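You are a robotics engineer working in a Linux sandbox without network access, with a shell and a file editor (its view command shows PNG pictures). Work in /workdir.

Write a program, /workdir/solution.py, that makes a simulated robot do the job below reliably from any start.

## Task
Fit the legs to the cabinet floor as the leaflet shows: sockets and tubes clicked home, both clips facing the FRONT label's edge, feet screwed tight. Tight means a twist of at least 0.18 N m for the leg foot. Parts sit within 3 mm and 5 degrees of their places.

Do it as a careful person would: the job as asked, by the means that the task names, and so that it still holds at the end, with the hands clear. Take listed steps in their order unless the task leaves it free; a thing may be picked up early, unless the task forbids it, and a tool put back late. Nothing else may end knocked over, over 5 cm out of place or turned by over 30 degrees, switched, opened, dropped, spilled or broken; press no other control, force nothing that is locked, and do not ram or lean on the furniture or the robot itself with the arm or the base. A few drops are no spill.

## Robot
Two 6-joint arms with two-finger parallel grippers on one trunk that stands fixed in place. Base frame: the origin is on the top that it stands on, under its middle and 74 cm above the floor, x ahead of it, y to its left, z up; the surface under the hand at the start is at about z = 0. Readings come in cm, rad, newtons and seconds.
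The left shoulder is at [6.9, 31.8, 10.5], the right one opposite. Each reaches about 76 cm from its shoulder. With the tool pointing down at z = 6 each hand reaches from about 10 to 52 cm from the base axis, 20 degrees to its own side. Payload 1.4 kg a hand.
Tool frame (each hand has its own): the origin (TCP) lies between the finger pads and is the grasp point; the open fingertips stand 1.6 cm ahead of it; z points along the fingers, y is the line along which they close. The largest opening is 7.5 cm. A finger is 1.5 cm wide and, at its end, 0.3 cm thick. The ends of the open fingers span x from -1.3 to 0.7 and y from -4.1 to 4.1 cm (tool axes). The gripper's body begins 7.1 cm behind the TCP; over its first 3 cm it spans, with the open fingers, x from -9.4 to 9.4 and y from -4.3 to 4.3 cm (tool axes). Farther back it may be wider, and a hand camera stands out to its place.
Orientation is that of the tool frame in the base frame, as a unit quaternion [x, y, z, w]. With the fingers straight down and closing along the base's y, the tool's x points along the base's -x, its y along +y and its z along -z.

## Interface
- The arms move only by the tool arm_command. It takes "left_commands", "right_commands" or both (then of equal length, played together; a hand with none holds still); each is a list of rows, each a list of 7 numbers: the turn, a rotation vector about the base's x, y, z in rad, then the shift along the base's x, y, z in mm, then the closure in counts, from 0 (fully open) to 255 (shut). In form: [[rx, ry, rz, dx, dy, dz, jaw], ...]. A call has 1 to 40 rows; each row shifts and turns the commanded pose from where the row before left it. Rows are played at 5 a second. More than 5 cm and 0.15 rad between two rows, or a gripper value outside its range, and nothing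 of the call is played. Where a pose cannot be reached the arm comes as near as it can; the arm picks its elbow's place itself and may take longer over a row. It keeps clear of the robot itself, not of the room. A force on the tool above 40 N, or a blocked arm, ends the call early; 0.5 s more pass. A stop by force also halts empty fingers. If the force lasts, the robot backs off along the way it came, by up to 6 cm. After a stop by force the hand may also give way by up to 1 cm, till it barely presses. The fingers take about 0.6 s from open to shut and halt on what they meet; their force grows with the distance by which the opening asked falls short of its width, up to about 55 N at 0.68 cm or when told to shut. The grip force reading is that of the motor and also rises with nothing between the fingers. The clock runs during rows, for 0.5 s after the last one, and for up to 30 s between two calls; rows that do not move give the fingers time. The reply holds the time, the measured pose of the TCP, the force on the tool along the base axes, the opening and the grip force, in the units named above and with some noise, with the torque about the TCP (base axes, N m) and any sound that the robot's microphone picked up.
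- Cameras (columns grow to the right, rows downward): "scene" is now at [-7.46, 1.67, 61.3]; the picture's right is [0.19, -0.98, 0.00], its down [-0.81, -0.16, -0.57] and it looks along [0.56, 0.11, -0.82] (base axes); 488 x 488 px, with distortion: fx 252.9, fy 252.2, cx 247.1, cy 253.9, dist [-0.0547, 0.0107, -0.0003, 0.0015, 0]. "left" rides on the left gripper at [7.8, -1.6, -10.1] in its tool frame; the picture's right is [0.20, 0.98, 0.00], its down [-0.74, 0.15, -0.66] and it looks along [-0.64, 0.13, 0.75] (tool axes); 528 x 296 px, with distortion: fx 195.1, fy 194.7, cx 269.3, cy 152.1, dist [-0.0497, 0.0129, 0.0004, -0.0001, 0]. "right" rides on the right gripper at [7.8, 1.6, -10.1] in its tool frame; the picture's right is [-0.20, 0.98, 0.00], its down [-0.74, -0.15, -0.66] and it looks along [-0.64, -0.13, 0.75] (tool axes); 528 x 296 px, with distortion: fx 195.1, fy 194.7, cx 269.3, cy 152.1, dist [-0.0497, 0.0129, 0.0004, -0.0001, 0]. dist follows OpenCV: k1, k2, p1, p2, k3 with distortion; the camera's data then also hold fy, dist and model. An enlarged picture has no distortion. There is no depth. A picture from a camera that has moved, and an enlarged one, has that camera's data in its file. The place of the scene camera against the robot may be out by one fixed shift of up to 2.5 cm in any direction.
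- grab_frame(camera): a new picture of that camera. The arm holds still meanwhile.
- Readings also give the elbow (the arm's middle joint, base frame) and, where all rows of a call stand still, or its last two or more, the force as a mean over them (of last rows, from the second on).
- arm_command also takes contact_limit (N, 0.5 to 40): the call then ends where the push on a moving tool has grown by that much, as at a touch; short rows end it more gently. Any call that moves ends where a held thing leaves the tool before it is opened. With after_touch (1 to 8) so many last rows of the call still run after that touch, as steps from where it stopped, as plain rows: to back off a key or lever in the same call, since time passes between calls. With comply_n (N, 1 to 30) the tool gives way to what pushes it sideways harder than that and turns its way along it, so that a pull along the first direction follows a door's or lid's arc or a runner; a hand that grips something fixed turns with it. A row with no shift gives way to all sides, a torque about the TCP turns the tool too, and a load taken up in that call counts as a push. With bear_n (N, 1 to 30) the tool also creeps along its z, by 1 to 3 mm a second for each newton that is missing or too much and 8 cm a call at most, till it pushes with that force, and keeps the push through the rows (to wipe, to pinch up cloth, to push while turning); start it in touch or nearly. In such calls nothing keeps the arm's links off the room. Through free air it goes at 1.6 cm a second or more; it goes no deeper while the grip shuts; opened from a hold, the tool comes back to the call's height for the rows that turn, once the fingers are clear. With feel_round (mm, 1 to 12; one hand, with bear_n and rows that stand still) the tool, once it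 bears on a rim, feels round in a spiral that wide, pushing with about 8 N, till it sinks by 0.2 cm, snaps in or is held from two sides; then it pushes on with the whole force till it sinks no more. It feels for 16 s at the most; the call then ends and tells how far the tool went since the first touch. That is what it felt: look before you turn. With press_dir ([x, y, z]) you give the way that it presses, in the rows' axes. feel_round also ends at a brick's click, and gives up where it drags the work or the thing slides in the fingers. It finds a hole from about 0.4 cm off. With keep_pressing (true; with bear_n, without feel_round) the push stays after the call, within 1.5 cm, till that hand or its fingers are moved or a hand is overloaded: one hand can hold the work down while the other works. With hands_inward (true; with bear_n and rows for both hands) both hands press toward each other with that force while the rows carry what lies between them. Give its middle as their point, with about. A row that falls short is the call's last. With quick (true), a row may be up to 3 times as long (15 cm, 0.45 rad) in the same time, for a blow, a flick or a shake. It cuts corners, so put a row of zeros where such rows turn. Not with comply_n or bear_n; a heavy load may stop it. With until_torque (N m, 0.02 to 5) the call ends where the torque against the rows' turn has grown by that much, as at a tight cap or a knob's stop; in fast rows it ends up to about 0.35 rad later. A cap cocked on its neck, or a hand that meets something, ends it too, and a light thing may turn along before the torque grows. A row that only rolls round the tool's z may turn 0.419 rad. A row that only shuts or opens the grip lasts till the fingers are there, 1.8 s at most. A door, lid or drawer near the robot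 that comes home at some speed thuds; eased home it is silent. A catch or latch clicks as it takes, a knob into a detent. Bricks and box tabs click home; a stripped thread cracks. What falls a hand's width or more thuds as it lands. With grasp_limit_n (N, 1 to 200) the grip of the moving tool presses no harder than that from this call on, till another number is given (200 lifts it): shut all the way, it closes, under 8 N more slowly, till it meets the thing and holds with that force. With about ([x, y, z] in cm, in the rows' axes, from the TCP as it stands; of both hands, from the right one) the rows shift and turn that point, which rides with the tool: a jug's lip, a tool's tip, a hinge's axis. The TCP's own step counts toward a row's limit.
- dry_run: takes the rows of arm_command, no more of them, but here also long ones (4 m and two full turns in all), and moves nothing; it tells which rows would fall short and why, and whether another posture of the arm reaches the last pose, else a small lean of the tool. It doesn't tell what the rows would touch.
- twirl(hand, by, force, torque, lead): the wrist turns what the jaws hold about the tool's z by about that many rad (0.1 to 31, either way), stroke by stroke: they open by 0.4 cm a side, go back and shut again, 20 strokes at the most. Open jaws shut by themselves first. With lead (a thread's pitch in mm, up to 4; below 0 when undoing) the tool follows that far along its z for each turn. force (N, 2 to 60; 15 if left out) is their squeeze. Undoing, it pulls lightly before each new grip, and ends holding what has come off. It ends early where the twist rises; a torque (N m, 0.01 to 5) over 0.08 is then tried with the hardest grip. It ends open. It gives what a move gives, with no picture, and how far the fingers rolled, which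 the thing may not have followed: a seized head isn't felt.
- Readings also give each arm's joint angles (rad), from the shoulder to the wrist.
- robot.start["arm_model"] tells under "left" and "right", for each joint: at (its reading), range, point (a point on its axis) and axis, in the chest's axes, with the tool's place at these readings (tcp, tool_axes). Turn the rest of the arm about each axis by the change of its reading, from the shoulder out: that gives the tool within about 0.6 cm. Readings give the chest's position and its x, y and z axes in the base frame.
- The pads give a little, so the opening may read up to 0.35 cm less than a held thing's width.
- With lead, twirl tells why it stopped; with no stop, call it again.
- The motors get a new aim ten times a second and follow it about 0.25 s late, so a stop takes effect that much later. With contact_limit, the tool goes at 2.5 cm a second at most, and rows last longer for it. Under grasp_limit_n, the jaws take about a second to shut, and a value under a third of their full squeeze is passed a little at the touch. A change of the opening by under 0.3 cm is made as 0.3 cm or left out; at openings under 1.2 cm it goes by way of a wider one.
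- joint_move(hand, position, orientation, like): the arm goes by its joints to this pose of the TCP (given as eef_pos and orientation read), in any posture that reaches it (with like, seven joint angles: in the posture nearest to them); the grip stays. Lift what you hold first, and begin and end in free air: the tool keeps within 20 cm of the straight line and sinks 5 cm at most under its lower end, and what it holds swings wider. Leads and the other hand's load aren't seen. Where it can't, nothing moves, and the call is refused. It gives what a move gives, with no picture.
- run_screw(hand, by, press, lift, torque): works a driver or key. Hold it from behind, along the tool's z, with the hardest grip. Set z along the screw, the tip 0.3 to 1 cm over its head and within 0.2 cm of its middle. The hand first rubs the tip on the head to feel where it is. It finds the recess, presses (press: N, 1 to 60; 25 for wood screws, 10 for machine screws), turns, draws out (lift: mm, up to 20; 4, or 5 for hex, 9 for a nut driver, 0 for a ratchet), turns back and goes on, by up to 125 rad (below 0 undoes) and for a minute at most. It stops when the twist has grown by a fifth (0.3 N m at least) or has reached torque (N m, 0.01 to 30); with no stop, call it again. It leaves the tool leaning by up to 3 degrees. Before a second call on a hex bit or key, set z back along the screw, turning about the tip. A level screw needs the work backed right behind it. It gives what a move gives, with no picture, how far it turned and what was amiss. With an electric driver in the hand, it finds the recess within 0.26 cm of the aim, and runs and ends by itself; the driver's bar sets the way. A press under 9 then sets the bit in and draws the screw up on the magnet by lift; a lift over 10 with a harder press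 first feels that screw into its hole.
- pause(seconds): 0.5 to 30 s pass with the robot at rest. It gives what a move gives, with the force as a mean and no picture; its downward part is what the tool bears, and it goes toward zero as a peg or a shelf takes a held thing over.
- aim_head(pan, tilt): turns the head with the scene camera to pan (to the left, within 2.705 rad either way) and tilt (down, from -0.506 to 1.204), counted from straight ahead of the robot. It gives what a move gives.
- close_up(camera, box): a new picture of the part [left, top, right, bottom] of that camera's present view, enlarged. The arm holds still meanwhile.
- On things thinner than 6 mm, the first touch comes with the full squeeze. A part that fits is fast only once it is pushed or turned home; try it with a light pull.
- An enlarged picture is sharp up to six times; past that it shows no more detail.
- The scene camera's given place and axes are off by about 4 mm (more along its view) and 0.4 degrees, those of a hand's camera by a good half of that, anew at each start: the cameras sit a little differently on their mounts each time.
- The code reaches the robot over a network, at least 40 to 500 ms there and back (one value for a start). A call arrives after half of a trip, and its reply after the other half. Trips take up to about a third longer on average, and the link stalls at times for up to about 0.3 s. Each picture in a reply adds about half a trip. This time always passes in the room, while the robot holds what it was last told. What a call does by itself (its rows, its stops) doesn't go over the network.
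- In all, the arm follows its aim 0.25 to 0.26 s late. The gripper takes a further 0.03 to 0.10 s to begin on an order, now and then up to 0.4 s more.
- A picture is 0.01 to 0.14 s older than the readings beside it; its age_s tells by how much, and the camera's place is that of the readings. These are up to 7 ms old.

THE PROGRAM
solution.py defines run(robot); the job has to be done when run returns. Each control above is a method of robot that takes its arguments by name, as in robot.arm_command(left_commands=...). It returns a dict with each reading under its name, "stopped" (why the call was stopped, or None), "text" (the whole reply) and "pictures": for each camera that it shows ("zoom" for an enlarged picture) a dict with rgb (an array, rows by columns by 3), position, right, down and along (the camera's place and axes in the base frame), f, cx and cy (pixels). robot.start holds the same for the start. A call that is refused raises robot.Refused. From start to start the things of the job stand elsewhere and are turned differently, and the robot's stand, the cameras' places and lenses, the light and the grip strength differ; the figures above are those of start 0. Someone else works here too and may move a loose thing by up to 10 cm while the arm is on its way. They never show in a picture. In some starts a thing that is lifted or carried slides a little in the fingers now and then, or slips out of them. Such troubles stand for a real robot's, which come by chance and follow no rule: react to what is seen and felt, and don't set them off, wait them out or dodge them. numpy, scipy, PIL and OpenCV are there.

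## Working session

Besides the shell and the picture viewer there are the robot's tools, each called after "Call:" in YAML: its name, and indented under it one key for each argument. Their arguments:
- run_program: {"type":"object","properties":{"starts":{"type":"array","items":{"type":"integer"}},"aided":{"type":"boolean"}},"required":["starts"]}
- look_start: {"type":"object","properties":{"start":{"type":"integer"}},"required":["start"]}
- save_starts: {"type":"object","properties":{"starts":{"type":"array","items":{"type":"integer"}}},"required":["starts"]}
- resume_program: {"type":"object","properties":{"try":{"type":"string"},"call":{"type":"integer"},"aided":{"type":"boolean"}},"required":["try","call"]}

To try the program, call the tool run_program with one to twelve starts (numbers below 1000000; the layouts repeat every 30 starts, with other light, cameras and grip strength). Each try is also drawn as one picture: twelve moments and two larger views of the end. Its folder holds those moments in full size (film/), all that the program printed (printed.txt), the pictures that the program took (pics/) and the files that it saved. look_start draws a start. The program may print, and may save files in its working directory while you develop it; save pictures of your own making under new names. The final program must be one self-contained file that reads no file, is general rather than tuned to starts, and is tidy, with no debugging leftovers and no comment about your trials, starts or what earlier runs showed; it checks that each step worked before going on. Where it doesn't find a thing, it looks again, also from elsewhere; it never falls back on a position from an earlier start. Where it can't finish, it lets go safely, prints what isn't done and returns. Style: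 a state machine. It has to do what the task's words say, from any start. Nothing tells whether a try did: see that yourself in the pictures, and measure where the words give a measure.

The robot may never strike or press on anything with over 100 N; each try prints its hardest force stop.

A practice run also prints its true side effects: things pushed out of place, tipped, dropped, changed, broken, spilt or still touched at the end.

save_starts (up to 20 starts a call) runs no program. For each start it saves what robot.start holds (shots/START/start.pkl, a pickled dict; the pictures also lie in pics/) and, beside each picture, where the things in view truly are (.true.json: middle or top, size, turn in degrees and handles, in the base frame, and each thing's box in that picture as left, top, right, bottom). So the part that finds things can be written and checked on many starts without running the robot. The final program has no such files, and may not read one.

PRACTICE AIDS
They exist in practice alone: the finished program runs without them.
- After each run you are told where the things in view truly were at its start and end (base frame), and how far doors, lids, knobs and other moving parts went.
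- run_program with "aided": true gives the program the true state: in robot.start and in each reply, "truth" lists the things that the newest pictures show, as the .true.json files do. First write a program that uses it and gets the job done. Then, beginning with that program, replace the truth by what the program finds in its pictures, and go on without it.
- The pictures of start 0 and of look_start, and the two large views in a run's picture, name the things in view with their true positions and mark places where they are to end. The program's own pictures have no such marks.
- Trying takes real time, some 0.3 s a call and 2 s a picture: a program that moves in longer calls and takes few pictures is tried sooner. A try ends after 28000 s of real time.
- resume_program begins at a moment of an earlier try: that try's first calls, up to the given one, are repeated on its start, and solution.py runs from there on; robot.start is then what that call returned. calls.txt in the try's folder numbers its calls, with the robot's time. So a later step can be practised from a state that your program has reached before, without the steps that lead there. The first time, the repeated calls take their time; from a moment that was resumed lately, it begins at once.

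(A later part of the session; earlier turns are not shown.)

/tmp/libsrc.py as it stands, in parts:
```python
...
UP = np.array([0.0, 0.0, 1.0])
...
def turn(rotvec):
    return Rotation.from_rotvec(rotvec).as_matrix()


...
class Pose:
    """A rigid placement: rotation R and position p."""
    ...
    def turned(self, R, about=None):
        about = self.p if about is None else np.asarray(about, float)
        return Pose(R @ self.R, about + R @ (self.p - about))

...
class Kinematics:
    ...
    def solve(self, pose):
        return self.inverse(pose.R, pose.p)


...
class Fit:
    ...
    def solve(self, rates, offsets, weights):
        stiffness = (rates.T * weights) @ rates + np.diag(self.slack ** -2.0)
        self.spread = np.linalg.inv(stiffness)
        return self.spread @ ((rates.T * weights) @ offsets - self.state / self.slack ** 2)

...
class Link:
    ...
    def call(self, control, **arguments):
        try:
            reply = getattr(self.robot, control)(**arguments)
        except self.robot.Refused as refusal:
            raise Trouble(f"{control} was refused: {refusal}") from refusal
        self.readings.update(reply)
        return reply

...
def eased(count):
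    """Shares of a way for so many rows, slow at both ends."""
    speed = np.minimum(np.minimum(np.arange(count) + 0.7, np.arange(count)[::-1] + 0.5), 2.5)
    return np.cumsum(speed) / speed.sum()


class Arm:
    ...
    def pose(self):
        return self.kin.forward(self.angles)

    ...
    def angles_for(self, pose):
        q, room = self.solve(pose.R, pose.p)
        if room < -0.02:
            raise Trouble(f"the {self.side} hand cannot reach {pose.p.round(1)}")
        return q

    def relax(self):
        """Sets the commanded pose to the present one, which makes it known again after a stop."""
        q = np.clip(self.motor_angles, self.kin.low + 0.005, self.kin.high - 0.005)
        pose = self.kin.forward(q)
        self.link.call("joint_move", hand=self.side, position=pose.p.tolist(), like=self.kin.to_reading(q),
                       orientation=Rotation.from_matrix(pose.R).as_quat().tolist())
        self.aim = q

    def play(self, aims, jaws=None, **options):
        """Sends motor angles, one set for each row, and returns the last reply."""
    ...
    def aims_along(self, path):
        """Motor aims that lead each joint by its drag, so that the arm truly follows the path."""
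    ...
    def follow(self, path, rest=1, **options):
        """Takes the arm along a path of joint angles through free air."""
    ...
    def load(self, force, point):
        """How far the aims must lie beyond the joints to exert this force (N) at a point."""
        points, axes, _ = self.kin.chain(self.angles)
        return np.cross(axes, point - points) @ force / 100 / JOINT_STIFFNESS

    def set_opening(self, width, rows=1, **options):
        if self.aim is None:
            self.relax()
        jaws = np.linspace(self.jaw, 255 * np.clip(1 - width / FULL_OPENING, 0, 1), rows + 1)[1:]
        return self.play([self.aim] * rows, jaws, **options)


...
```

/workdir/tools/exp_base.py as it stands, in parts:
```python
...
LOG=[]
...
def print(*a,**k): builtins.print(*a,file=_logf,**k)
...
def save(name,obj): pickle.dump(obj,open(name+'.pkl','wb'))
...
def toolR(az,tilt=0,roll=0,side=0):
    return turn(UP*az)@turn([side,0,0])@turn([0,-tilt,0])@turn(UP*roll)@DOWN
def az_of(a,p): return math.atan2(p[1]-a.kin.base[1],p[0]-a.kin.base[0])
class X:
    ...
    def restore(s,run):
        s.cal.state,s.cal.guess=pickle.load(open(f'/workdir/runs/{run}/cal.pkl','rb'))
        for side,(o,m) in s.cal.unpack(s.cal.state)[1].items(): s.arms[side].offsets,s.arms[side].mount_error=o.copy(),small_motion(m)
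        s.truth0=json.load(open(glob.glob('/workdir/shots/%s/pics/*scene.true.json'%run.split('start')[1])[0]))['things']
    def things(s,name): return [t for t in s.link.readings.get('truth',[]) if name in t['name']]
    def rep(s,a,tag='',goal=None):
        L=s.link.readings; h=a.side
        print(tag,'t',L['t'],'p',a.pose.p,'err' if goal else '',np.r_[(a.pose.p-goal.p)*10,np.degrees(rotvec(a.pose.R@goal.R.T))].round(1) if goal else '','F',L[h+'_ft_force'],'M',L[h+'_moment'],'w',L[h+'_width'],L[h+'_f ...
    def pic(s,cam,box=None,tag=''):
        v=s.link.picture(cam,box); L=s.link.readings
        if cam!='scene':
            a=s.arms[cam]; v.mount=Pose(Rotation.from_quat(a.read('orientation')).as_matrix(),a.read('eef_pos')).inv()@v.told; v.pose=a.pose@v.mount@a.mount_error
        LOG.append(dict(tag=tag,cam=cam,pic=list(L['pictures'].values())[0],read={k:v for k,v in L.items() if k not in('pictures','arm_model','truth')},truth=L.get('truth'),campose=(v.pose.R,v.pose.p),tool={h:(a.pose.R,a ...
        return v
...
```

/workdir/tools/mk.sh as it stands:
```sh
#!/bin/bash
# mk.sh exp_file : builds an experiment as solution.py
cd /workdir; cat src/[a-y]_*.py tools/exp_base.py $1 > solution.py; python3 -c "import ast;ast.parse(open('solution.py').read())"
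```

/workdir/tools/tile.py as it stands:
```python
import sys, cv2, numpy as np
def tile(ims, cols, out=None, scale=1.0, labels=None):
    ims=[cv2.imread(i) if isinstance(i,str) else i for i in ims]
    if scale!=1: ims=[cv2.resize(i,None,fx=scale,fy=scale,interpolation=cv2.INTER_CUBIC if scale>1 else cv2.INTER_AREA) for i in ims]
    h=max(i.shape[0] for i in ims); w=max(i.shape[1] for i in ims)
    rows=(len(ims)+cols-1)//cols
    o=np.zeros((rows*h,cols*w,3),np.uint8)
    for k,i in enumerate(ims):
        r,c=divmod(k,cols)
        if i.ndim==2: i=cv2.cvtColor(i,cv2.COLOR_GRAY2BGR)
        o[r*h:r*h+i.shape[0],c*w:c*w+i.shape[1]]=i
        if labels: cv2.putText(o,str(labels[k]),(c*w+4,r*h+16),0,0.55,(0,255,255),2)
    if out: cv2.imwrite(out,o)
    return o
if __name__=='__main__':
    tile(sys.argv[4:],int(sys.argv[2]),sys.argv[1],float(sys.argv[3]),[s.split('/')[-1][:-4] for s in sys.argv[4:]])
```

Call:
resume_program:
  try: "011_start1"
  call: 116
  aided: true

```text
start 1: the program ran to its end; ended at 264 s after 42 calls; force stops 0; side effects: cab foot1 is still touched; picture: runs/013_start1/film.png
truly, at the start (base frame, cm): cabinet floor middle [32.0, -19.0, 1.1], turned -90.0 degrees; toe kick clip middle [42.4, 10.3, 0.9], turned 61.0 degrees; toe kick clip middle [53.5, 19.7, 0.9], turned -142.0 degrees; leg socket middle [15.9, 11.9, 1.9], turned 129.0 degrees; leg tube middle [24.1, -47.1, 4.4], turned -77.0 degrees; leg foot middle [18.2, -64.0, 2.3], turned 167.0 degrees; leg socket middle [19.9, 23.3, 1.9], turned -104.0 degrees; leg tube middle [32.4, -45.6, 4.4], turned -110.0 degrees; leg foot middle [38.6, -73.5, 2.3], turned 11.0 degrees; leg socket middle [27.1, 9.1, 1.9], turned -85.0 degrees; leg tube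 middle [39.5, -47.2, 4.4], turned -90.0 degrees; leg foot middle [57.5, -56.6, 2.3], turned -163.0 degrees; leg socket middle [30.2, 21.9, 1.9], turned -117.0 degrees; leg tube middle [51.8, -45.4, 4.4], turned -80.0 degrees; leg foot middle [8.7, -44.2, 2.3], turned -53.0 degrees; foot holder middle [34.5, -58.5, 1.1], turned -90.0 degrees
truly, at the end (base frame, cm): cabinet floor middle [32.0, -19.0, 1.1], turned -90.0 degrees; toe kick clip middle [42.4, 10.3, 0.9], turned 61.0 degrees; toe kick clip middle [53.5, 19.7, 0.9], turned -142.0 degrees; leg socket middle [15.9, 11.9, 1.9], turned 129.0 degrees; leg tube middle [24.5, -4.5, 6.8], turned 22.0 degrees; leg foot middle [24.5, -4.5, 11.8], turned -67.0 degrees; leg socket middle [19.9, 23.3, 1.9], turned -104.0 degrees; leg foot middle [38.6, -73.5, 2.3], turned 11.0 degrees; leg socket middle [24.5, -4.5, 3.0], turned -103.0 degrees; leg socket middle [30.2, 21.9, 1.9], turned -117.0 degrees; leg foot middle [8.7, -44.2, 2.3], turned -53.0 degrees; leg leaflet middle [58.9, -19.9, 13.3], turned -88.0 degrees
```

```bash
cd /workdir; cat runs/013_start1/log.txt | cut -c1-330; tail -3 runs/013_start1/calls.txt
```

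```text
 part leg foot 0.71 258 [-7.67 -1.12 -0.57  0.08  0.03  0.  ]
at t 220.5 p [ 16.58 -64.23   3.96] err [ 0.3  0.1  0.2 -0.2  0.   0.2] F [-1.2, 6.9, -1.1] M [0.07, -0.02, 0.04] w 7.5 0.1 []
grip t 222.3 p [ 16.64 -64.4    3.96] err [ 0.8 -1.6  0.2 -0.4 -0.1  0.2] F [-1.4, 6.3, -0.8] M [0.05, -0.01, 0.08] w 5.17 60.3 []
 held foot 0.7 371 [-2.76  1.44 -0.19  0.59 -0.43  0.  ]
 site foot 0.79 763 [-0.67  1.88  0.86  0.11  0.11  0.11] sd [0.12 0.17 0.31]
above t 243.4 p [23.8  -4.55 16.13] err [ 0.7 -0.3 -0.5  0.1  0.  -0.3] F [3.4, 6.4, 3.4] M [-0.08, 0.0, -0.06] w 5.17 60.2 []
 held foot 0.69 369 [-0.17 -0.25  0.1   0.05 -0.08  0.  ]
 site foot 0.79 748 [ 0.74  1.09  0.88  0.21  0.21 -0.21] sd [0.12 0.18 0.32]
above t 250.6 p [23.81 -4.62 15.93] err [-0.4 -0.2  0.4  0.   0.1  0.1] F [2.9, 4.8, 1.9] M [-0.05, -0.05, 0.07] w 5.17 60.0 []
mouth t 252.5 p [23.86 -4.61 15.23] err [ 0.2 -0.  26.4 -0.1  0.   0.1] F [3.2, 6.0, 2.3] M [0.01, 0.05, 0.05] w 5.17 59.7 []
in t 253.9 p [23.85 -4.55 14.76] err [ 0.1  0.5 21.7 -0.1  0.1  0. ] F [3.1, 5.6, 3.6] M [-0.08, 0.05, 0.09] w 5.17 60.3 []
in t 255.2 p [23.86 -4.53 14.43] err [ 0.2  0.7 18.3 -0.1  0.   0. ] F [4.0, 5.5, 2.2] M [-0.05, 0.04, 0.07] w 5.17 59.7 []
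in t 256.5 p [23.89 -4.55 13.94] err [ 0.5  0.5 13.4 -0.1  0.1 -0. ] F [4.2, 6.3, 2.4] M [-0.05, -0.02, 0.05] w 5.17 59.8 []
in t 257.8 p [23.85 -4.63 13.6 ] err [ 0.  -0.2 10.  -0.2  0.1  0.1] F [2.3, 5.2, 2.0] M [-0.06, -0.32, 0.0] w 5.17 59.4 []
in t 259.0 p [23.8  -4.6  13.58] err [-0.4  0.   9.9  0.3 -0.1 -0.1] F [4.1, 6.4, 4.4] M [-0.52, 0.0, 0.05] w 5.17 59.6 []
in t 260.3 p [23.82 -4.66 13.44] err [-0.2 -0.6  8.5  0.1 -0.3  0.1] F [3.5, 6.5, 12.8] M [-0.72, 0.05, -0.08] w 5.17 59.8 []
foot F=4 t 261.7 p [23.79 -4.58 13.44] err [-0.5  0.2  8.4  0.2 -0.3  0.1] F [1.8, 4.1, 11.6] M [-0.53, -0.08, 0.04] w 5.17 60.0 []
[{'name': 'leg foot', 'centre': [24.5, -4.5, 11.8], 'size': [5.4, 5.4, 4.6], 'yaw': -67.0, 'tilt': 0, 'foot_top_z': [9.5, 14.2]}, {'name': 'leg foot', 'centre': [38.6, -73.5, 2.3], 'size': [5.4, 5.4, 4.6], 'yaw': 11.0, 'tilt': 0, 'foot_top_z': [0.0, 4.6]}, {'name': 'leg foot', 'centre': [57.5, -56.6, 2.3], 'size': [5.4, 5.4, 4.6
foot F=8 t 263.2 p [23.77 -4.62 13.38] err [-0.8 -0.2  7.8  0.2 -0.3  0.1] F [1.4, 2.7, 14.2] M [-0.63, -0.07, -0.01] w 5.17 60.0 []
[{'name': 'leg foot', 'centre': [24.5, -4.5, 11.8], 'size': [5.4, 5.4, 4.6], 'yaw': -67.0, 'tilt': 0, 'foot_top_z': [9.5, 14.2]}, {'name': 'leg foot', 'centre': [38.6, -73.5, 2.3], 'size': [5.4, 5.4, 4.6], 'yaw': 11.0, 'tilt': 0, 'foot_top_z': [0.0, 4.6]}, {'name': 'leg foot', 'centre': [57.5, -56.6, 2.3], 'size': [5.4, 5.4, 4.6
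[{'name': 'leg foot', 'centre': [24.5, -4.5, 11.8], 'size': [5.4, 5.4, 4.6], 'yaw': -67.0, 'tilt': 0, 'foot_top_z': [9.5, 14.2]}]
156 261.7 s arm_command
157 263.2 s arm_command
158 263.6 s grab_frame
```

```bash
cd /workdir; cat > exp/e7.py <<'E'
LEAD=0
def run(robot):
    x=X(robot); x.restore('011_start1'); L,R=x.arms['left'],x.arms['right']
    R.jaw=255
    g=pickle.load(open('/workdir/runs/013_start1/G.pkl','rb')); G=Pose(g[0],g[1]); hold=Pose(g[2],g[3])
    R.relax(); x.rep(R,'relaxed',G)
    for k in range(8):
        r=x.link.call('twirl',hand='right',by=3.14,force=25,torque=0.25,lead=3); x.rep(R,'twirl',G)
        x.pic('right',tag='in');print([t for t in x.things('leg foot') if t['centre'][2]>5])
        if 'twist' in r['text'] and 'no ' not in r['text']: break
    save('log',LOG)
E
tools/mk.sh exp/e7.py
```

```text
(no output)
```

Call:
resume_program:
  try: "013_start1"
  call: 158
  aided: true

```text
start 1: the program ran to its end; ended at 592 s after 17 calls; force stops 0; side effects: cab tube1 is still touched; cab foot1 is still touched; picture: runs/014_start1/film.png
truly, at the start (base frame, cm): cabinet floor middle [32.0, -19.0, 1.1], turned -90.0 degrees; toe kick clip middle [42.4, 10.3, 0.9], turned 61.0 degrees; toe kick clip middle [53.5, 19.7, 0.9], turned -142.0 degrees; leg socket middle [15.9, 11.9, 1.9], turned 129.0 degrees; leg tube middle [24.1, -47.1, 4.4], turned -77.0 degrees; leg foot middle [18.2, -64.0, 2.3], turned 167.0 degrees; leg socket middle [19.9, 23.3, 1.9], turned -104.0 degrees; leg tube middle [32.4, -45.6, 4.4], turned -110.0 degrees; leg foot middle [38.6, -73.5, 2.3], turned 11.0 degrees; leg socket middle [27.1, 9.1, 1.9], turned -85.0 degrees; leg tube middle [39.5, -47.2, 4.4], turned -90.0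 degrees; leg foot middle [57.5, -56.6, 2.3], turned -163.0 degrees; leg socket middle [30.2, 21.9, 1.9], turned -117.0 degrees; leg tube middle [51.8, -45.4, 4.4], turned -80.0 degrees; leg foot middle [8.7, -44.2, 2.3], turned -53.0 degrees; foot holder middle [34.5, -58.5, 1.1], turned -90.0 degrees
truly, at the end (base frame, cm): cabinet floor middle [32.1, -18.9, 1.1], turned -90.0 degrees; toe kick clip middle [42.4, 10.3, 0.9], turned 61.0 degrees; toe kick clip middle [53.5, 19.7, 0.9], turned -142.0 degrees; leg socket middle [15.9, 11.9, 1.9], turned 129.0 degrees; leg tube middle [24.7, -4.4, 6.8], turned 22.0 degrees; leg foot middle [24.7, -4.4, 11.8], turned -119.0 degrees; leg socket middle [19.9, 23.3, 1.9], turned -104.0 degrees; leg tube middle [32.4, -45.6, 4.4], turned -110.0 degrees; leg foot middle [38.6, -73.5, 2.3], turned 11.0 degrees; leg socket middle [24.7, -4.4, 3.0], turned -103.0 degrees; leg tube middle [39.5, -47.2, 4.4], turned -90.0 degrees; leg socket middle [30.2, 21.9, 1.9], turned -117.0 degrees; leg foot middle [8.7, -44.2, 2.3], turned -53.0 degrees; leg leaflet middle [58.9, -19.9, 13.3], turned -88.0 degrees
```

```bash
cd /workdir; cat runs/014_start1/log.txt | cut -c1-630; cat runs/014_start1/printed.txt | tail
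```

```text
relaxed t 264.9 p [23.79 -4.63 13.53] err [-0.5 -0.2  9.3  0.3 -0.5  0. ] F [0.3, 2.2, 3.3] M [-0.44, -0.17, 0.0] w 5.17 59.6 []
twirl t 321.2 p [23.73 -4.8  10.78] err [  -1.2   -2.   -18.2   -3.4    0.5 -125.6] F [0.3, 1.0, 3.4] M [-0.03, -0.1, 0.04] w 5.02 24.0 ['fingers rolled: 2.077', 'strokes: 5', 'stopped: the arm has no room for the strokes']
[{'name': 'leg foot', 'centre': [24.5, -4.5, 11.7], 'size': [5.4, 5.4, 4.6], 'yaw': 179.0, 'tilt': 0, 'foot_top_z': [9.4, 14.1]}]
twirl t 378.5 p [23.58 -4.85  9.09] err [  -2.6   -2.5  -35.    -5.7    0.9 -125.7] F [-2.8, -0.6, 1.1] M [0.04, -0.15, 0.03] w 4.79 21.8 ['fingers rolled: 0.052', 'strokes: 3', 'stopped: the arm has no room for the strokes']
[{'name': 'leg foot', 'centre': [24.6, -4.5, 11.7], 'size': [5.4, 5.4, 4.6], 'yaw': 179.0, 'tilt': 0, 'foot_top_z': [9.4, 14.1]}]
twirl t 417.4 p [23.55 -4.84  7.85] err [  -2.9   -2.4  -47.4   -5.7    1.2 -126. ] F [-0.5, 0.7, 3.6] M [0.26, -0.73, -0.1] w 4.79 23.6 ['fingers rolled: 0.0', 'strokes: 0', 'stopped: the grip shut on nothing']
[{'name': 'leg foot', 'centre': [24.7, -4.4, 11.8], 'size': [5.4, 5.4, 4.6], 'yaw': -175.0, 'tilt': 0, 'foot_top_z': [9.5, 14.1]}]
twirl t 444.7 p [23.72 -4.71  7.9 ] err [  -1.2   -1.   -47.    -3.7    1.  -125.8] F [3.7, 6.1, 2.8] M [-0.45, 0.17, 0.01] w 4.67 23.7 ['fingers rolled: 0.052', 'strokes: 3', 'stopped: the arm has no room for the strokes']
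[{'name': 'leg foot', 'centre': [24.7, -4.4, 11.8], 'size': [5.4, 5.4, 4.6], 'yaw': -155.0, 'tilt': 0, 'foot_top_z': [9.5, 14.1]}]
twirl t 504.8 p [23.66 -4.63  7.86] err [  -1.9   -0.3  -47.3   -4.9    1.1 -125.8] F [-1.6, 0.2, 4.2] M [0.37, -0.83, -0.1] w 4.73 22.3 ['fingers rolled: 0.035', 'strokes: 2', 'stopped: the grip shut on nothing']
[{'name': 'leg foot', 'centre': [24.7, -4.3, 11.8], 'size': [5.4, 5.4, 4.6], 'yaw': -132.0, 'tilt': 0, 'foot_top_z': [9.5, 14.1]}]
twirl t 532.5 p [23.64 -4.61  7.91] err [  -2.1   -0.   -46.9   -3.8    0.6 -125.4] F [2.7, 2.8, 2.2] M [-0.36, 0.15, 0.05] w 4.67 23.4 ['fingers rolled: 0.052', 'strokes: 3', 'stopped: the arm has no room for the strokes']
[{'name': 'leg foot', 'centre': [24.7, -4.4, 11.8], 'size': [5.4, 5.4, 4.6], 'yaw': -133.0, 'tilt': 0, 'foot_top_z': [9.5, 14.1]}]
twirl t 564.2 p [23.68 -4.62  7.85] err [  -1.6   -0.1  -47.5   -3.6    0.5 -125.2] F [1.6, 1.8, 0.5] M [-0.01, 0.03, 0.08] w 4.69 23.3 ['fingers rolled: 0.052', 'strokes: 3', 'stopped: the arm has no room for the strokes']
[{'name': 'leg foot', 'centre': [24.7, -4.4, 11.8], 'size': [5.4, 5.4, 4.6], 'yaw': -134.0, 'tilt': 0, 'foot_top_z': [9.5, 14.1]}]
twirl t 591.4 p [23.68 -4.46  7.95] err [  -1.6    1.4  -46.5   -3.9    1.4 -125.5] F [1.6, 2.4, 2.2] M [-0.06, -0.17, 0.02] w 4.69 24.1 ['fingers rolled: 0.052', 'strokes: 3', 'stopped: the arm has no room for the strokes']
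[{'name': 'leg foot', 'centre': [24.7, -4.4, 11.8], 'size': [5.4, 5.4, 4.6], 'yaw': -119.0, 'tilt': 0, 'foot_top_z': [9.5, 14.1]}]
```

```bash
cd /workdir; cat > exp/e8.py <<'E'
LEAD=0
def run(robot):
    x=X(robot); x.restore('011_start1'); L,R=x.arms['left'],x.arms['right']; a=R
    R.jaw=255
    g=pickle.load(open('/workdir/runs/013_start1/G.pkl','rb')); G=Pose(g[0],g[1]); hold=Pose(g[2],g[3])
    R.relax(); x.rep(R,'relaxed',G)
    c=(G@hold).p+UP*(0.9+3.9); az=az_of(a,c); turned=0
    def P(th,z=0): return Pose(toolR(az+th,0),c+UP*(z-0.3*turned/6.283))
    ths=np.arange(-2.3,2.3,.05); ok=np.array([a.solve(P(t).R,P(t).p)[1]>0.05 for t in ths]); lo,hi=ths[ok].min(),ths[ok].max(); print(lo,hi)
    def foot(): x.pic('right',tag='in');print('   ',[(t['centre'],t['yaw'],t['foot_top_z']) for t in x.things('leg foot') if t['centre'][2]>5])
    th=0
    for k in range(7):
        a.set_opening(6.8,rows=2)
        path=[a.angles_for(P(th+(hi-th)*s)) for s in eased(int((hi-th)/0.14)+2)]
        a.follow(path); x.rep(a,'back',P(hi))
        a.set_opening(0,grasp_limit_n=12); x.rep(a,'grip',P(hi))
        th=hi
        for end in np.linspace(hi,lo,4)[1:]:
            n=int((th-end)/0.14)+2; sh=eased(n)
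            path=[a.angles_for(P(th+(end-th)*s,-0.3*(th-end)*s/6.283)) for s in sh]
            ld=a.load(-UP*3,c)
            a.play([q+ld for q in a.aims_along(path)]); turned+=th-end; th=end; x.rep(a,'turn %.2f'%turned,P(th)); print('    lag',(a.aim-a.motor_angles)*1000 if a.aim is not None else None)
        foot()
    save('log',LOG)
E
tools/mk.sh exp/e8.py
```

```text
(no output)
```

Call:
resume_program:
  try: "013_start1"
  call: 158
  aided: true

```text
start 1: the program ran to its end; ended at 446 s after 51 calls; force stops 0; side effects: cab foot1 is still touched; picture: runs/015_start1/film.png
truly, at the start (base frame, cm): cabinet floor middle [32.0, -19.0, 1.1], turned -90.0 degrees; toe kick clip middle [42.4, 10.3, 0.9], turned 61.0 degrees; toe kick clip middle [53.5, 19.7, 0.9], turned -142.0 degrees; leg socket middle [15.9, 11.9, 1.9], turned 129.0 degrees; leg tube middle [24.1, -47.1, 4.4], turned -77.0 degrees; leg foot middle [18.2, -64.0, 2.3], turned 167.0 degrees; leg socket middle [19.9, 23.3, 1.9], turned -104.0 degrees; leg tube middle [32.4, -45.6, 4.4], turned -110.0 degrees; leg foot middle [38.6, -73.5, 2.3], turned 11.0 degrees; leg socket middle [27.1, 9.1, 1.9], turned -85.0 degrees; leg tube middle [39.5, -47.2, 4.4], turned -90.0 degrees; leg foot middle [57.5, -56.6, 2.3], turned -163.0 degrees; leg socket middle [30.2, 21.9, 1.9], turned -117.0 degrees; leg tube middle [51.8, -45.4, 4.4], turned -80.0 degrees; leg foot middle [8.7, -44.2, 2.3], turned -53.0 degrees; foot holder middle [34.5, -58.5, 1.1], turned -90.0 degrees
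truly, at the end (base frame, cm): cabinet floor middle [31.4, -18.5, 1.1], turned -89.0 degrees; toe kick clip middle [42.4, 10.3, 0.9], turned 61.0 degrees; toe kick clip middle [53.5, 19.7, 0.9], turned -142.0 degrees; leg socket middle [15.9, 11.9, 1.9], turned 129.0 degrees; leg tube middle [23.5, -4.1, 6.8], turned 23.0 degrees; leg foot middle [23.5, -4.1, 10.9], turned -66.0 degrees; leg socket middle [19.9, 23.3, 1.9], turned -104.0 degrees; leg tube middle [32.4, -45.6, 4.4], turned -110.0 degrees; leg socket middle [23.5, -4.1, 3.0], turned -101.0 degrees; leg tube middle [39.5, -47.2, 4.4], turned -90.0 degrees; leg socket middle [30.2, 21.9, 1.9], turned -117.0 degrees; leg foot middle [8.7, -44.2, 2.3], turned -53.0 degrees; leg leaflet middle [58.9, -19.9, 13.3], turned -88.0 degrees
```

```bash
cd /workdir; cat runs/015_start1/log.txt | cut -c1-630; cat runs/015_start1/printed.txt | tail
```

```text
relaxed t 264.8 p [23.79 -4.63 13.53] err [-0.5 -0.2  9.3  0.3 -0.5  0. ] F [-0.7, 2.4, 2.3] M [-0.44, -0.19, 0.02] w 5.17 59.9 []
-2.1000000000000005 2.0999999999999845
back t 272.8 p [23.8  -4.42 13.36] err [-0.3  0.2 -0.3 -0.3 -0.1 -0.2] F [1.0, 5.3, 2.2] M [-0.02, 0.07, -0.06] w 6.77 0.0 []
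grip t 275.0 p [23.87 -4.67 13.4 ] err [ 0.4 -2.3  0.2 -0.6 -0.2  0. ] F [0.9, 5.1, 1.5] M [-0.06, 0.05, -0.06] w 5.25 14.0 []
turn 1.40 t 279.4 p [23.66 -4.68 13.18] err [-1.6 -2.4 -1.4 -1.   0.8  1.1] F [-2.1, -4.3, 0.3] M [-0.02, 0.02, 0.11] w 5.25 13.2 []
    lag [ -7.05  21.58  -3.     2.49 -20.24  30.92]
turn 2.80 t 283.9 p [23.77 -4.63 13.14] err [-0.5 -1.9 -1.1 -0.1  0.5  1.2] F [4.4, 3.6, 5.3] M [0.22, 0.2, 0.15] w 5.25 13.3 []
    lag [ -2.88 -10.57  19.53 -27.45   9.13  37.02]
turn 4.20 t 288.4 p [23.7  -4.6  12.98] err [-1.2 -1.5 -2.  -0.3 -0.   1.2] F [3.7, 1.6, 4.8] M [-0.12, -0.01, 0.13] w 5.24 13.4 []
    lag [  4.4   -8.48  15.91 -22.35  14.81  32.63]
    [([24.5, -4.5, 11.6], 53.0, [9.3, 13.9])]
back t 298.2 p [23.72 -4.25 13.23] err [-1.   1.9  0.4  0.3  0.  -0.1] F [0.6, 4.8, 2.6] M [-0.07, 0.02, -0.1] w 6.83 0.1 []
grip t 300.4 p [23.77 -4.65 13.1 ] err [-0.5 -2.1 -0.9 -0.3  0.2  0.1] F [0.4, 3.3, 0.9] M [-0.02, -0.06, -0.04] w 5.2 9.7 []
turn 5.60 t 304.9 p [23.71 -4.74 12.93] err [-1.1 -3.  -1.9 -0.9  0.7  1.2] F [-2.3, -3.8, -0.3] M [-0.11, 0.28, 0.1] w 5.2 9.3 []
    lag [ -5.7   26.13 -10.42   8.64  -6.74  35.  ]
turn 7.00 t 309.4 p [23.81 -4.64 12.87] err [-0.1 -2.  -1.9 -0.4  0.6  1.3] F [3.7, 2.5, 5.0] M [0.24, 0.08, 0.12] w 5.2 9.9 []
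    lag [ -3.54 -16.    23.62 -29.37   7.32  39.04]
turn 8.40 t 314.0 p [23.69 -4.67 12.71] err [-1.3 -2.3 -2.8 -0.4  0.1  1.1] F [2.5, 3.1, 4.7] M [-0.15, 0.02, 0.16] w 5.2 10.1 []
    lag [  6.4   -8.56  13.43 -21.91  15.81  33.69]
    [([24.5, -4.5, 11.4], 173.0, [9.1, 13.7])]
back t 323.7 p [23.69 -4.37 13.03] err [-1.3  0.7  0.4  0.   0.  -0. ] F [0.6, 6.5, 2.3] M [-0.04, 0.05, -0.08] w 6.82 0.0 []
grip t 326.0 p [23.73 -4.61 12.96] err [-1.  -1.7 -0.3 -0.4  0.3  0.2] F [1.1, 3.7, 1.6] M [0.02, -0.02, -0.04] w 5.25 14.5 []
turn 9.80 t 330.7 p [23.69 -4.74 12.79] err [-1.3 -3.  -1.3 -1.   0.8  0.9] F [-2.5, -5.1, -0.5] M [-0.08, 0.1, 0.11] w 5.25 14.3 []
    lag [-6.2  22.74 -3.99  2.3  -6.93 29.96]
turn 11.20 t 335.2 p [23.81 -4.64 12.72] err [-0.1 -2.  -1.3 -0.3  0.6  1.3] F [3.9, 2.3, 3.9] M [0.42, 0.1, 0.12] w 5.25 14.6 []
    lag [ -4.03 -15.36  25.55 -31.1    7.32  39.02]
turn 12.60 t 339.6 p [23.74 -4.64 12.68] err [-0.8 -2.  -1.1 -0.3 -0.   1.2] F [3.8, 3.2, 3.9] M [-0.07, -0.03, 0.11] w 5.25 13.8 []
    lag [  6.4   -8.58  20.95 -26.23  14.81  35.68]
    [([24.5, -4.5, 11.2], -67.0, [8.9, 13.6])]
back t 349.4 p [23.66 -4.35 12.84] err [-1.6  0.9  0.5  0.1  0.1 -0.1] F [1.0, 5.0, 2.2] M [-0.07, 0.0, -0.12] w 6.75 0.1 []
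grip t 351.4 p [23.66 -4.61 12.74] err [-1.6 -1.7 -0.4 -0.3  0.2  0.1] F [0.2, 4.0, 2.5] M [-0.08, -0.02, -0.08] w 5.29 7.8 []
turn 14.00 t 355.9 p [23.66 -4.65 12.56] err [-1.6 -2.1 -1.6 -0.8  0.7  1.1] F [-3.0, -5.1, 0.2] M [-0.08, 0.13, 0.11] w 5.29 7.7 []
    lag [-8.56 25.42 -7.59  8.46 -6.11 30.98]
turn 15.40 t 360.4 p [23.88 -4.58 12.49] err [ 0.6 -1.4 -1.6 -0.1  0.4  1. ] F [3.8, 3.2, 4.6] M [0.24, 0.08, 0.12] w 5.25 11.8 []
    lag [ -3.4  -13.66  23.69 -25.62   7.13  35.04]
turn 16.80 t 364.9 p [23.74 -4.69 12.44] err [-0.8 -2.5 -1.5 -0.2 -0.1  1. ] F [3.1, 1.8, 4.6] M [-0.08, -0.04, 0.14] w 5.25 11.7 []
    lag [  7.4   -4.55  15.65 -22.71  14.91  32.64]
    [([24.5, -4.5, 11.0], 53.0, [8.7, 13.4])]
back t 374.6 p [23.59 -4.38 12.6 ] err [-2.3  0.6  0.2 -0.1  0.3 -0.2] F [1.4, 5.9, 2.6] M [-0.05, 0.0, -0.06] w 6.75 0.0 []
grip t 376.7 p [23.58 -4.65 12.58] err [-2.4 -2.1 -0.1 -0.6  0.4  0.1] F [-0.1, 3.4, 2.0] M [-0.06, -0.04, -0.12] w 5.2 14.6 []
turn 18.20 t 381.4 p [23.64 -4.61 12.45] err [-1.8 -1.7 -0.7 -0.8  0.8  1. ] F [-1.1, -5.7, 0.4] M [0.12, 0.19, 0.1] w 5.2 14.3 []
    lag [-8.84 23.16 -1.33  3.25 -4.3  29.92]
turn 19.60 t 386.0 p [23.8  -4.65 12.24] err [-0.3 -2.1 -2.2 -0.1  0.2  3.6] F [3.1, 4.6, 4.3] M [-0.02, 0.06, 0.46] w 5.29 13.2 []
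    lag [-10.68 -12.49  20.93 -23.2    4.13  73.01]
turn 21.00 t 390.5 p [23.68 -4.62 11.89] err [-1.4 -1.8 -5.  -0.6 -0.3  3.3] F [4.4, 2.2, 2.1] M [0.1, -0.07, 0.46] w 5.22 9.3 []
    lag [  2.4  -14.04  13.52 -13.87   7.26  67.66]
    [([24.5, -4.5, 10.9], -67.0, [8.6, 13.2])]
back t 400.4 p [23.55 -4.43 12.45] err [-2.7  0.1  0.6  0.1  0.1  0.1] F [0.8, 5.0, 1.7] M [-0.04, -0.03, -0.1] w 6.82 0.1 []
grip t 402.6 p [23.61 -4.64 12.4 ] err [-2.1 -2.   0.2 -0.4  0.1  0.2] F [0.6, 4.1, 2.4] M [-0.07, -0.04, -0.08] w 5.25 14.7 []
turn 22.40 t 407.1 p [23.54 -4.2  12.01] err [-2.9  2.4 -3.1  0.2  1.2  2.9] F [-3.0, -3.8, 0.8] M [-0.03, 0.04, 0.39] w 5.24 6.9 []
    lag [-14.05  24.97 -10.1   21.56  -3.61  56.97]
turn 23.80 t 412.8 p [26.76 -3.7  11.69] err [29.4  7.4 -5.7  1.7 -6.1  0.1] F [0.9, -0.8, 0.8] M [0.05, 0.09, -0.04] w 1.19 1.0 ['stopped in row 18 (right hand): the held thing left the tool; the commanded pose is now the measured one']
    lag None
turn 25.20 t 418.3 p [27.14 -4.67 11.79] err [33.2 -2.3 -3.9 -0.3 -6.7 -2.2] F [10.1, -0.8, 3.5] M [0.11, 0.04, 0.11] w 0.0 0.1 []
    lag [ 39.4  -14.73  20.68  58.83 -89.64  12.62]
    [([24.3, -4.5, 10.9], -67.0, [8.6, 13.3])]
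back t 428.3 p [23.45 -4.25 11.87] err [-3.7  1.9 -3.1  0.7  1.   0.2] F [1.4, 4.3, 1.2] M [-0.03, 0.09, -0.1] w 6.75 0.0 []
grip t 430.5 p [23.53 -4.59 11.86] err [-3.  -1.5 -3.3  0.   0.9  0.5] F [0.4, 4.5, 1.6] M [-0.04, 0.0, -0.1] w 5.19 14.8 []
turn 26.60 t 435.5 p [22.72 -5.8  11.62] err [-11.  -13.6  -5.   -4.4   3.4   3. ] F [-5.8, -7.2, -1.0] M [0.07, -0.05, 0.59] w 5.19 11.0 []
    lag [-16.21  12.86 -18.97 -45.31   9.95  57.06]
turn 28.00 t 440.0 p [22.41 -4.56 11.61] err [-14.1  -1.2  -4.4  -0.9   3.7   3.3] F [1.8, 5.9, 2.1] M [-0.03, 0.07, 0.35] w 5.2 12.0 []
    lag [-25.04 -24.88  14.46 -53.51  41.52  53.31]
turn 29.40 t 445.1 p [23.9  -6.93 11.26] err [  0.7 -24.9  -7.2  -6.2  -0.4   0.9] F [0.4, -0.2, 0.2] M [0.03, 0.03, -0.04] w 2.82 1.2 ['stopped in row 18 (right hand): the held thing left the tool; the commanded pose is now the measured one']
    lag None
    [([23.5, -4.1, 10.9], -66.0, [8.6, 13.3])]
```

```bash
cd /workdir; grep -n "37[0-9]\.[0-9] s\|38[0-9]\.[0-9] s" runs/015_start1/calls.txt; head -5 runs/015_start1/calls.txt; cat > exp/e9.py <<'E'
LEAD=0
def run(robot):
    x=X(robot); x.restore('011_start1'); L,R=x.arms['left'],x.arms['right']; a=R
    R.jaw=255
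    g=pickle.load(open('/workdir/runs/013_start1/G.pkl','rb')); G=Pose(g[0],g[1]); hold=Pose(g[2],g[3])
    R.relax(); x.rep(R,'relaxed',G)
    c=a.pose.p; az=az_of(a,c)
    def P(th,z=0): return Pose(toolR(az+th,0),c+UP*z)
    def foot(): x.pic('right',tag='in');print('   ',[(t['centre'],t['yaw'],t['foot_top_z']) for t in x.things('leg foot') if t['centre'][2]>5],x.things('cabinet'))
    a.set_opening(6.8); a.set_opening(0,grasp_limit_n=20); x.rep(a,'grip')
    th,end=2.1,-2.1; n=int((th-end)/0.14)+2
    path=[a.angles_for(P(th+(end-th)*s,-0.3*(th-end)*s/6.283)) for s in eased(n)]
    ld=a.load(-UP*3,c)
    a.play([q+ld for q in a.aims_along(path)],until_torque=0.25); x.rep(a,'turn',P(0)); foot()
    a.relax(); x.rep(a,'relax',P(0)); a.set_opening(0,grasp_limit_n=200); x.rep(a,'hard',P(0)); q0=a.motor_angles
    P0=a.pose
    for d in (.03,.045,.06,.08,.1,.12,.15,.18,.22):
        q=a.angles_for(P0.turned(turn(-UP*d)))-a.offsets
        a.play([q+a.load(-UP*10,c)]*2); x.rep(a,'tw %.3f'%d,P0); foot()
E
tools/mk.sh exp/e9.py
```

```text
189:189 374.6 s arm_command
190:190 376.7 s arm_command
191:191 381.4 s arm_command
192:192 386.0 s arm_command
1 1.4 s joint_move
2 5.7 s arm_command
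3 6.8 s joint_move
4 9.0 s arm_command
5 12.3 s arm_command
```

Call:
resume_program:
  try: "015_start1"
  call: 190
  aided: true

```text
start 1: the program ran to its end; ended at 407 s after 25 calls; force stops 0; side effects: cab foot1 is still touched; picture: runs/016_start1/film.png
truly, at the start (base frame, cm): cabinet floor middle [32.0, -19.0, 1.1], turned -90.0 degrees; toe kick clip middle [42.4, 10.3, 0.9], turned 61.0 degrees; toe kick clip middle [53.5, 19.7, 0.9], turned -142.0 degrees; leg socket middle [15.9, 11.9, 1.9], turned 129.0 degrees; leg tube middle [24.1, -47.1, 4.4], turned -77.0 degrees; leg foot middle [18.2, -64.0, 2.3], turned 167.0 degrees; leg socket middle [19.9, 23.3, 1.9], turned -104.0 degrees; leg tube middle [32.4, -45.6, 4.4], turned -110.0 degrees; leg foot middle [38.6, -73.5, 2.3], turned 11.0 degrees; leg socket middle [27.1, 9.1, 1.9], turned -85.0 degrees; leg tube middle [39.5, -47.2, 4.4], turned -90.0 degrees; leg foot middle [57.5, -56.6, 2.3], turned -163.0 degrees; leg socket middle [30.2, 21.9, 1.9], turned -117.0 degrees; leg tube middle [51.8, -45.4, 4.4], turned -80.0 degrees; leg foot middle [8.7, -44.2, 2.3], turned -53.0 degrees; foot holder middle [34.5, -58.5, 1.1], turned -90.0 degrees
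truly, at the end (base frame, cm): cabinet floor middle [32.0, -19.0, 1.1], turned -90.0 degrees; toe kick clip middle [42.4, 10.3, 0.9], turned 61.0 degrees; toe kick clip middle [53.5, 19.7, 0.9], turned -142.0 degrees; leg socket middle [15.9, 11.9, 1.9], turned 129.0 degrees; leg tube middle [24.5, -4.5, 6.8], turned 22.0 degrees; leg foot middle [24.5, -4.5, 10.9], turned -67.0 degrees; leg socket middle [19.9, 23.3, 1.9], turned -104.0 degrees; leg foot middle [38.6, -73.5, 2.3], turned 11.0 degrees; leg socket middle [24.5, -4.5, 3.0], turned -103.0 degrees; leg socket middle [30.2, 21.9, 1.9], turned -117.0 degrees; leg foot middle [8.7, -44.2, 2.3], turned -53.0 degrees; leg leaflet middle [58.9, -19.9, 13.3], turned -88.0 degrees
```

```bash
cd /workdir; cat runs/016_start1/log.txt | cut -c1-330; cat runs/016_start1/printed.txt | tail
```

```text
relaxed t 378.0 p [23.58 -4.65 12.56] err [ -2.6  -0.5  -0.4   0.4  -0.  120.6] F [0.4, -0.3, 0.4] M [-0.01, -0.04, 0.01] w 5.2 14.9 []
grip t 381.4 p [23.58 -4.65 12.56]   F [-0.4, -0.4, -0.3] M [0.01, 0.02, -0.03] w 5.19 16.3 []
turn t 387.2 p [23.81 -4.46 12.43] err [ 2.2  1.9 -1.3  0.4  0.  -1.1] F [0.1, 0.7, -0.1] M [-0.03, 0.01, -0.08] w 5.19 17.8 ['stopped in row 19 (right hand): the torque grew by the amount asked; the commanded pose is now the measured one']
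    [([24.5, -4.5, 10.9], -67.0, [8.6, 13.2])] [{'name': 'cabinet floor', 'centre': [32.0, -19.0, 1.1], 'size': [40.0, 26.0, 1.8], 'yaw': -90.0, 'tilt': 0, 'foot_top_z': [0.2, 2.0]}]
relax t 388.9 p [23.81 -4.46 12.43] err [ 2.2  1.9 -1.3  0.4  0.  -1.1] F [-0.1, 0.4, 0.1] M [-0.02, -0.01, -0.01] w 5.19 17.2 []
hard t 390.5 p [23.78 -4.45 12.43] err [ 2.   2.  -1.3  0.4  0.  -1. ] F [0.1, -0.7, -0.1] M [0.0, 0.02, 0.01] w 5.19 59.6 []
tw 0.030 t 391.7 p [23.84 -4.43 12.31] err [ 0.6  0.2 -1.2 -0.  -0.  -0.2] F [1.0, -0.5, 8.7] M [-0.04, 0.08, 0.16] w 5.19 60.4 []
    [([24.5, -4.5, 10.9], -67.0, [8.6, 13.2])] [{'name': 'cabinet floor', 'centre': [32.0, -19.0, 1.1], 'size': [40.0, 26.0, 1.8], 'yaw': -90.0, 'tilt': 0, 'foot_top_z': [0.2, 2.0]}]
tw 0.045 t 393.6 p [23.89 -4.46 12.31] err [ 1.1 -0.1 -1.2 -0.  -0.  -0.3] F [1.3, 0.0, 9.3] M [-0.07, 0.06, 0.23] w 5.19 59.6 []
    [([24.5, -4.5, 10.9], -67.0, [8.6, 13.2])] [{'name': 'cabinet floor', 'centre': [32.0, -19.0, 1.1], 'size': [40.0, 26.0, 1.8], 'yaw': -90.0, 'tilt': 0, 'foot_top_z': [0.2, 2.0]}]
tw 0.060 t 395.4 p [23.89 -4.52 12.33] err [ 1.1 -0.7 -1.  -0.   0.  -0.6] F [0.4, -0.1, 9.7] M [-0.07, 0.09, 0.38] w 5.19 59.9 []
    [([24.5, -4.5, 10.9], -67.0, [8.6, 13.2])] [{'name': 'cabinet floor', 'centre': [32.0, -19.0, 1.1], 'size': [40.0, 26.0, 1.8], 'yaw': -90.0, 'tilt': 0, 'foot_top_z': [0.2, 2.0]}]
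tw 0.080 t 397.4 p [23.87 -4.45 12.37] err [ 0.9 -0.  -0.6  0.1 -0.1 -0.6] F [-0.3, 0.0, 9.4] M [-0.09, 0.13, 0.57] w 5.19 60.3 []
    [([24.5, -4.5, 10.9], -67.0, [8.6, 13.2])] [{'name': 'cabinet floor', 'centre': [32.0, -19.0, 1.1], 'size': [40.0, 26.0, 1.8], 'yaw': -90.0, 'tilt': 0, 'foot_top_z': [0.2, 2.0]}]
tw 0.100 t 399.2 p [23.9  -4.52 12.33] err [ 1.2 -0.8 -1.  -0.  -0.  -0.7] F [0.0, -1.9, 7.6] M [-0.03, 0.08, 0.7] w 5.19 59.4 []
    [([24.5, -4.5, 10.9], -67.0, [8.6, 13.2])] [{'name': 'cabinet floor', 'centre': [32.0, -19.0, 1.1], 'size': [40.0, 26.0, 1.8], 'yaw': -90.0, 'tilt': 0, 'foot_top_z': [0.2, 2.0]}]
tw 0.120 t 401.0 p [23.89 -4.52 12.33] err [ 1.1 -0.7 -1.  -0.  -0.  -0.8] F [0.4, 0.1, 9.8] M [-0.08, 0.05, 0.84] w 5.19 59.8 []
    [([24.5, -4.5, 10.9], -67.0, [8.6, 13.2])] [{'name': 'cabinet floor', 'centre': [32.0, -19.0, 1.1], 'size': [40.0, 26.0, 1.8], 'yaw': -90.0, 'tilt': 0, 'foot_top_z': [0.2, 2.0]}]
tw 0.150 t 402.9 p [23.89 -4.52 12.33] err [ 1.1 -0.7 -1.  -0.  -0.  -0.8] F [-0.1, 0.3, 8.8] M [-0.09, 0.06, 1.06] w 5.19 60.3 []
    [([24.5, -4.5, 10.9], -67.0, [8.6, 13.2])] [{'name': 'cabinet floor', 'centre': [32.0, -19.0, 1.1], 'size': [40.0, 26.0, 1.8], 'yaw': -90.0, 'tilt': 0, 'foot_top_z': [0.2, 2.0]}]
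tw 0.180 t 404.7 p [23.88 -4.51 12.33] err [ 1.  -0.6 -1.  -0.  -0.  -1. ] F [1.7, 0.8, 9.8] M [-0.09, 0.11, 1.36] w 5.19 60.3 []
    [([24.5, -4.5, 10.9], -67.0, [8.6, 13.2])] [{'name': 'cabinet floor', 'centre': [32.0, -19.0, 1.1], 'size': [40.0, 26.0, 1.8], 'yaw': -90.0, 'tilt': 0, 'foot_top_z': [0.2, 2.0]}]
tw 0.220 t 406.7 p [23.93 -4.52 12.33] err [ 1.5 -0.7 -1.1  0.  -0.1 -1.3] F [2.2, 0.3, 9.3] M [-0.09, 0.12, 1.63] w 5.19 60.2 []
    [([24.5, -4.5, 10.9], -67.0, [8.6, 13.2])] [{'name': 'cabinet floor', 'centre': [32.0, -19.0, 1.1], 'size': [40.0, 26.0, 1.8], 'yaw': -90.0, 'tilt': 0, 'foot_top_z': [0.2, 2.0]}]
```

```bash
cd /workdir; python3 tools/tile.py view/a.png 4 0.95 $(for s in 0 2 3 5 10 11 12 15 16 17 18 19; do ls shots/$s/pics/*scene.png; done)
```

```text
(no output)
```

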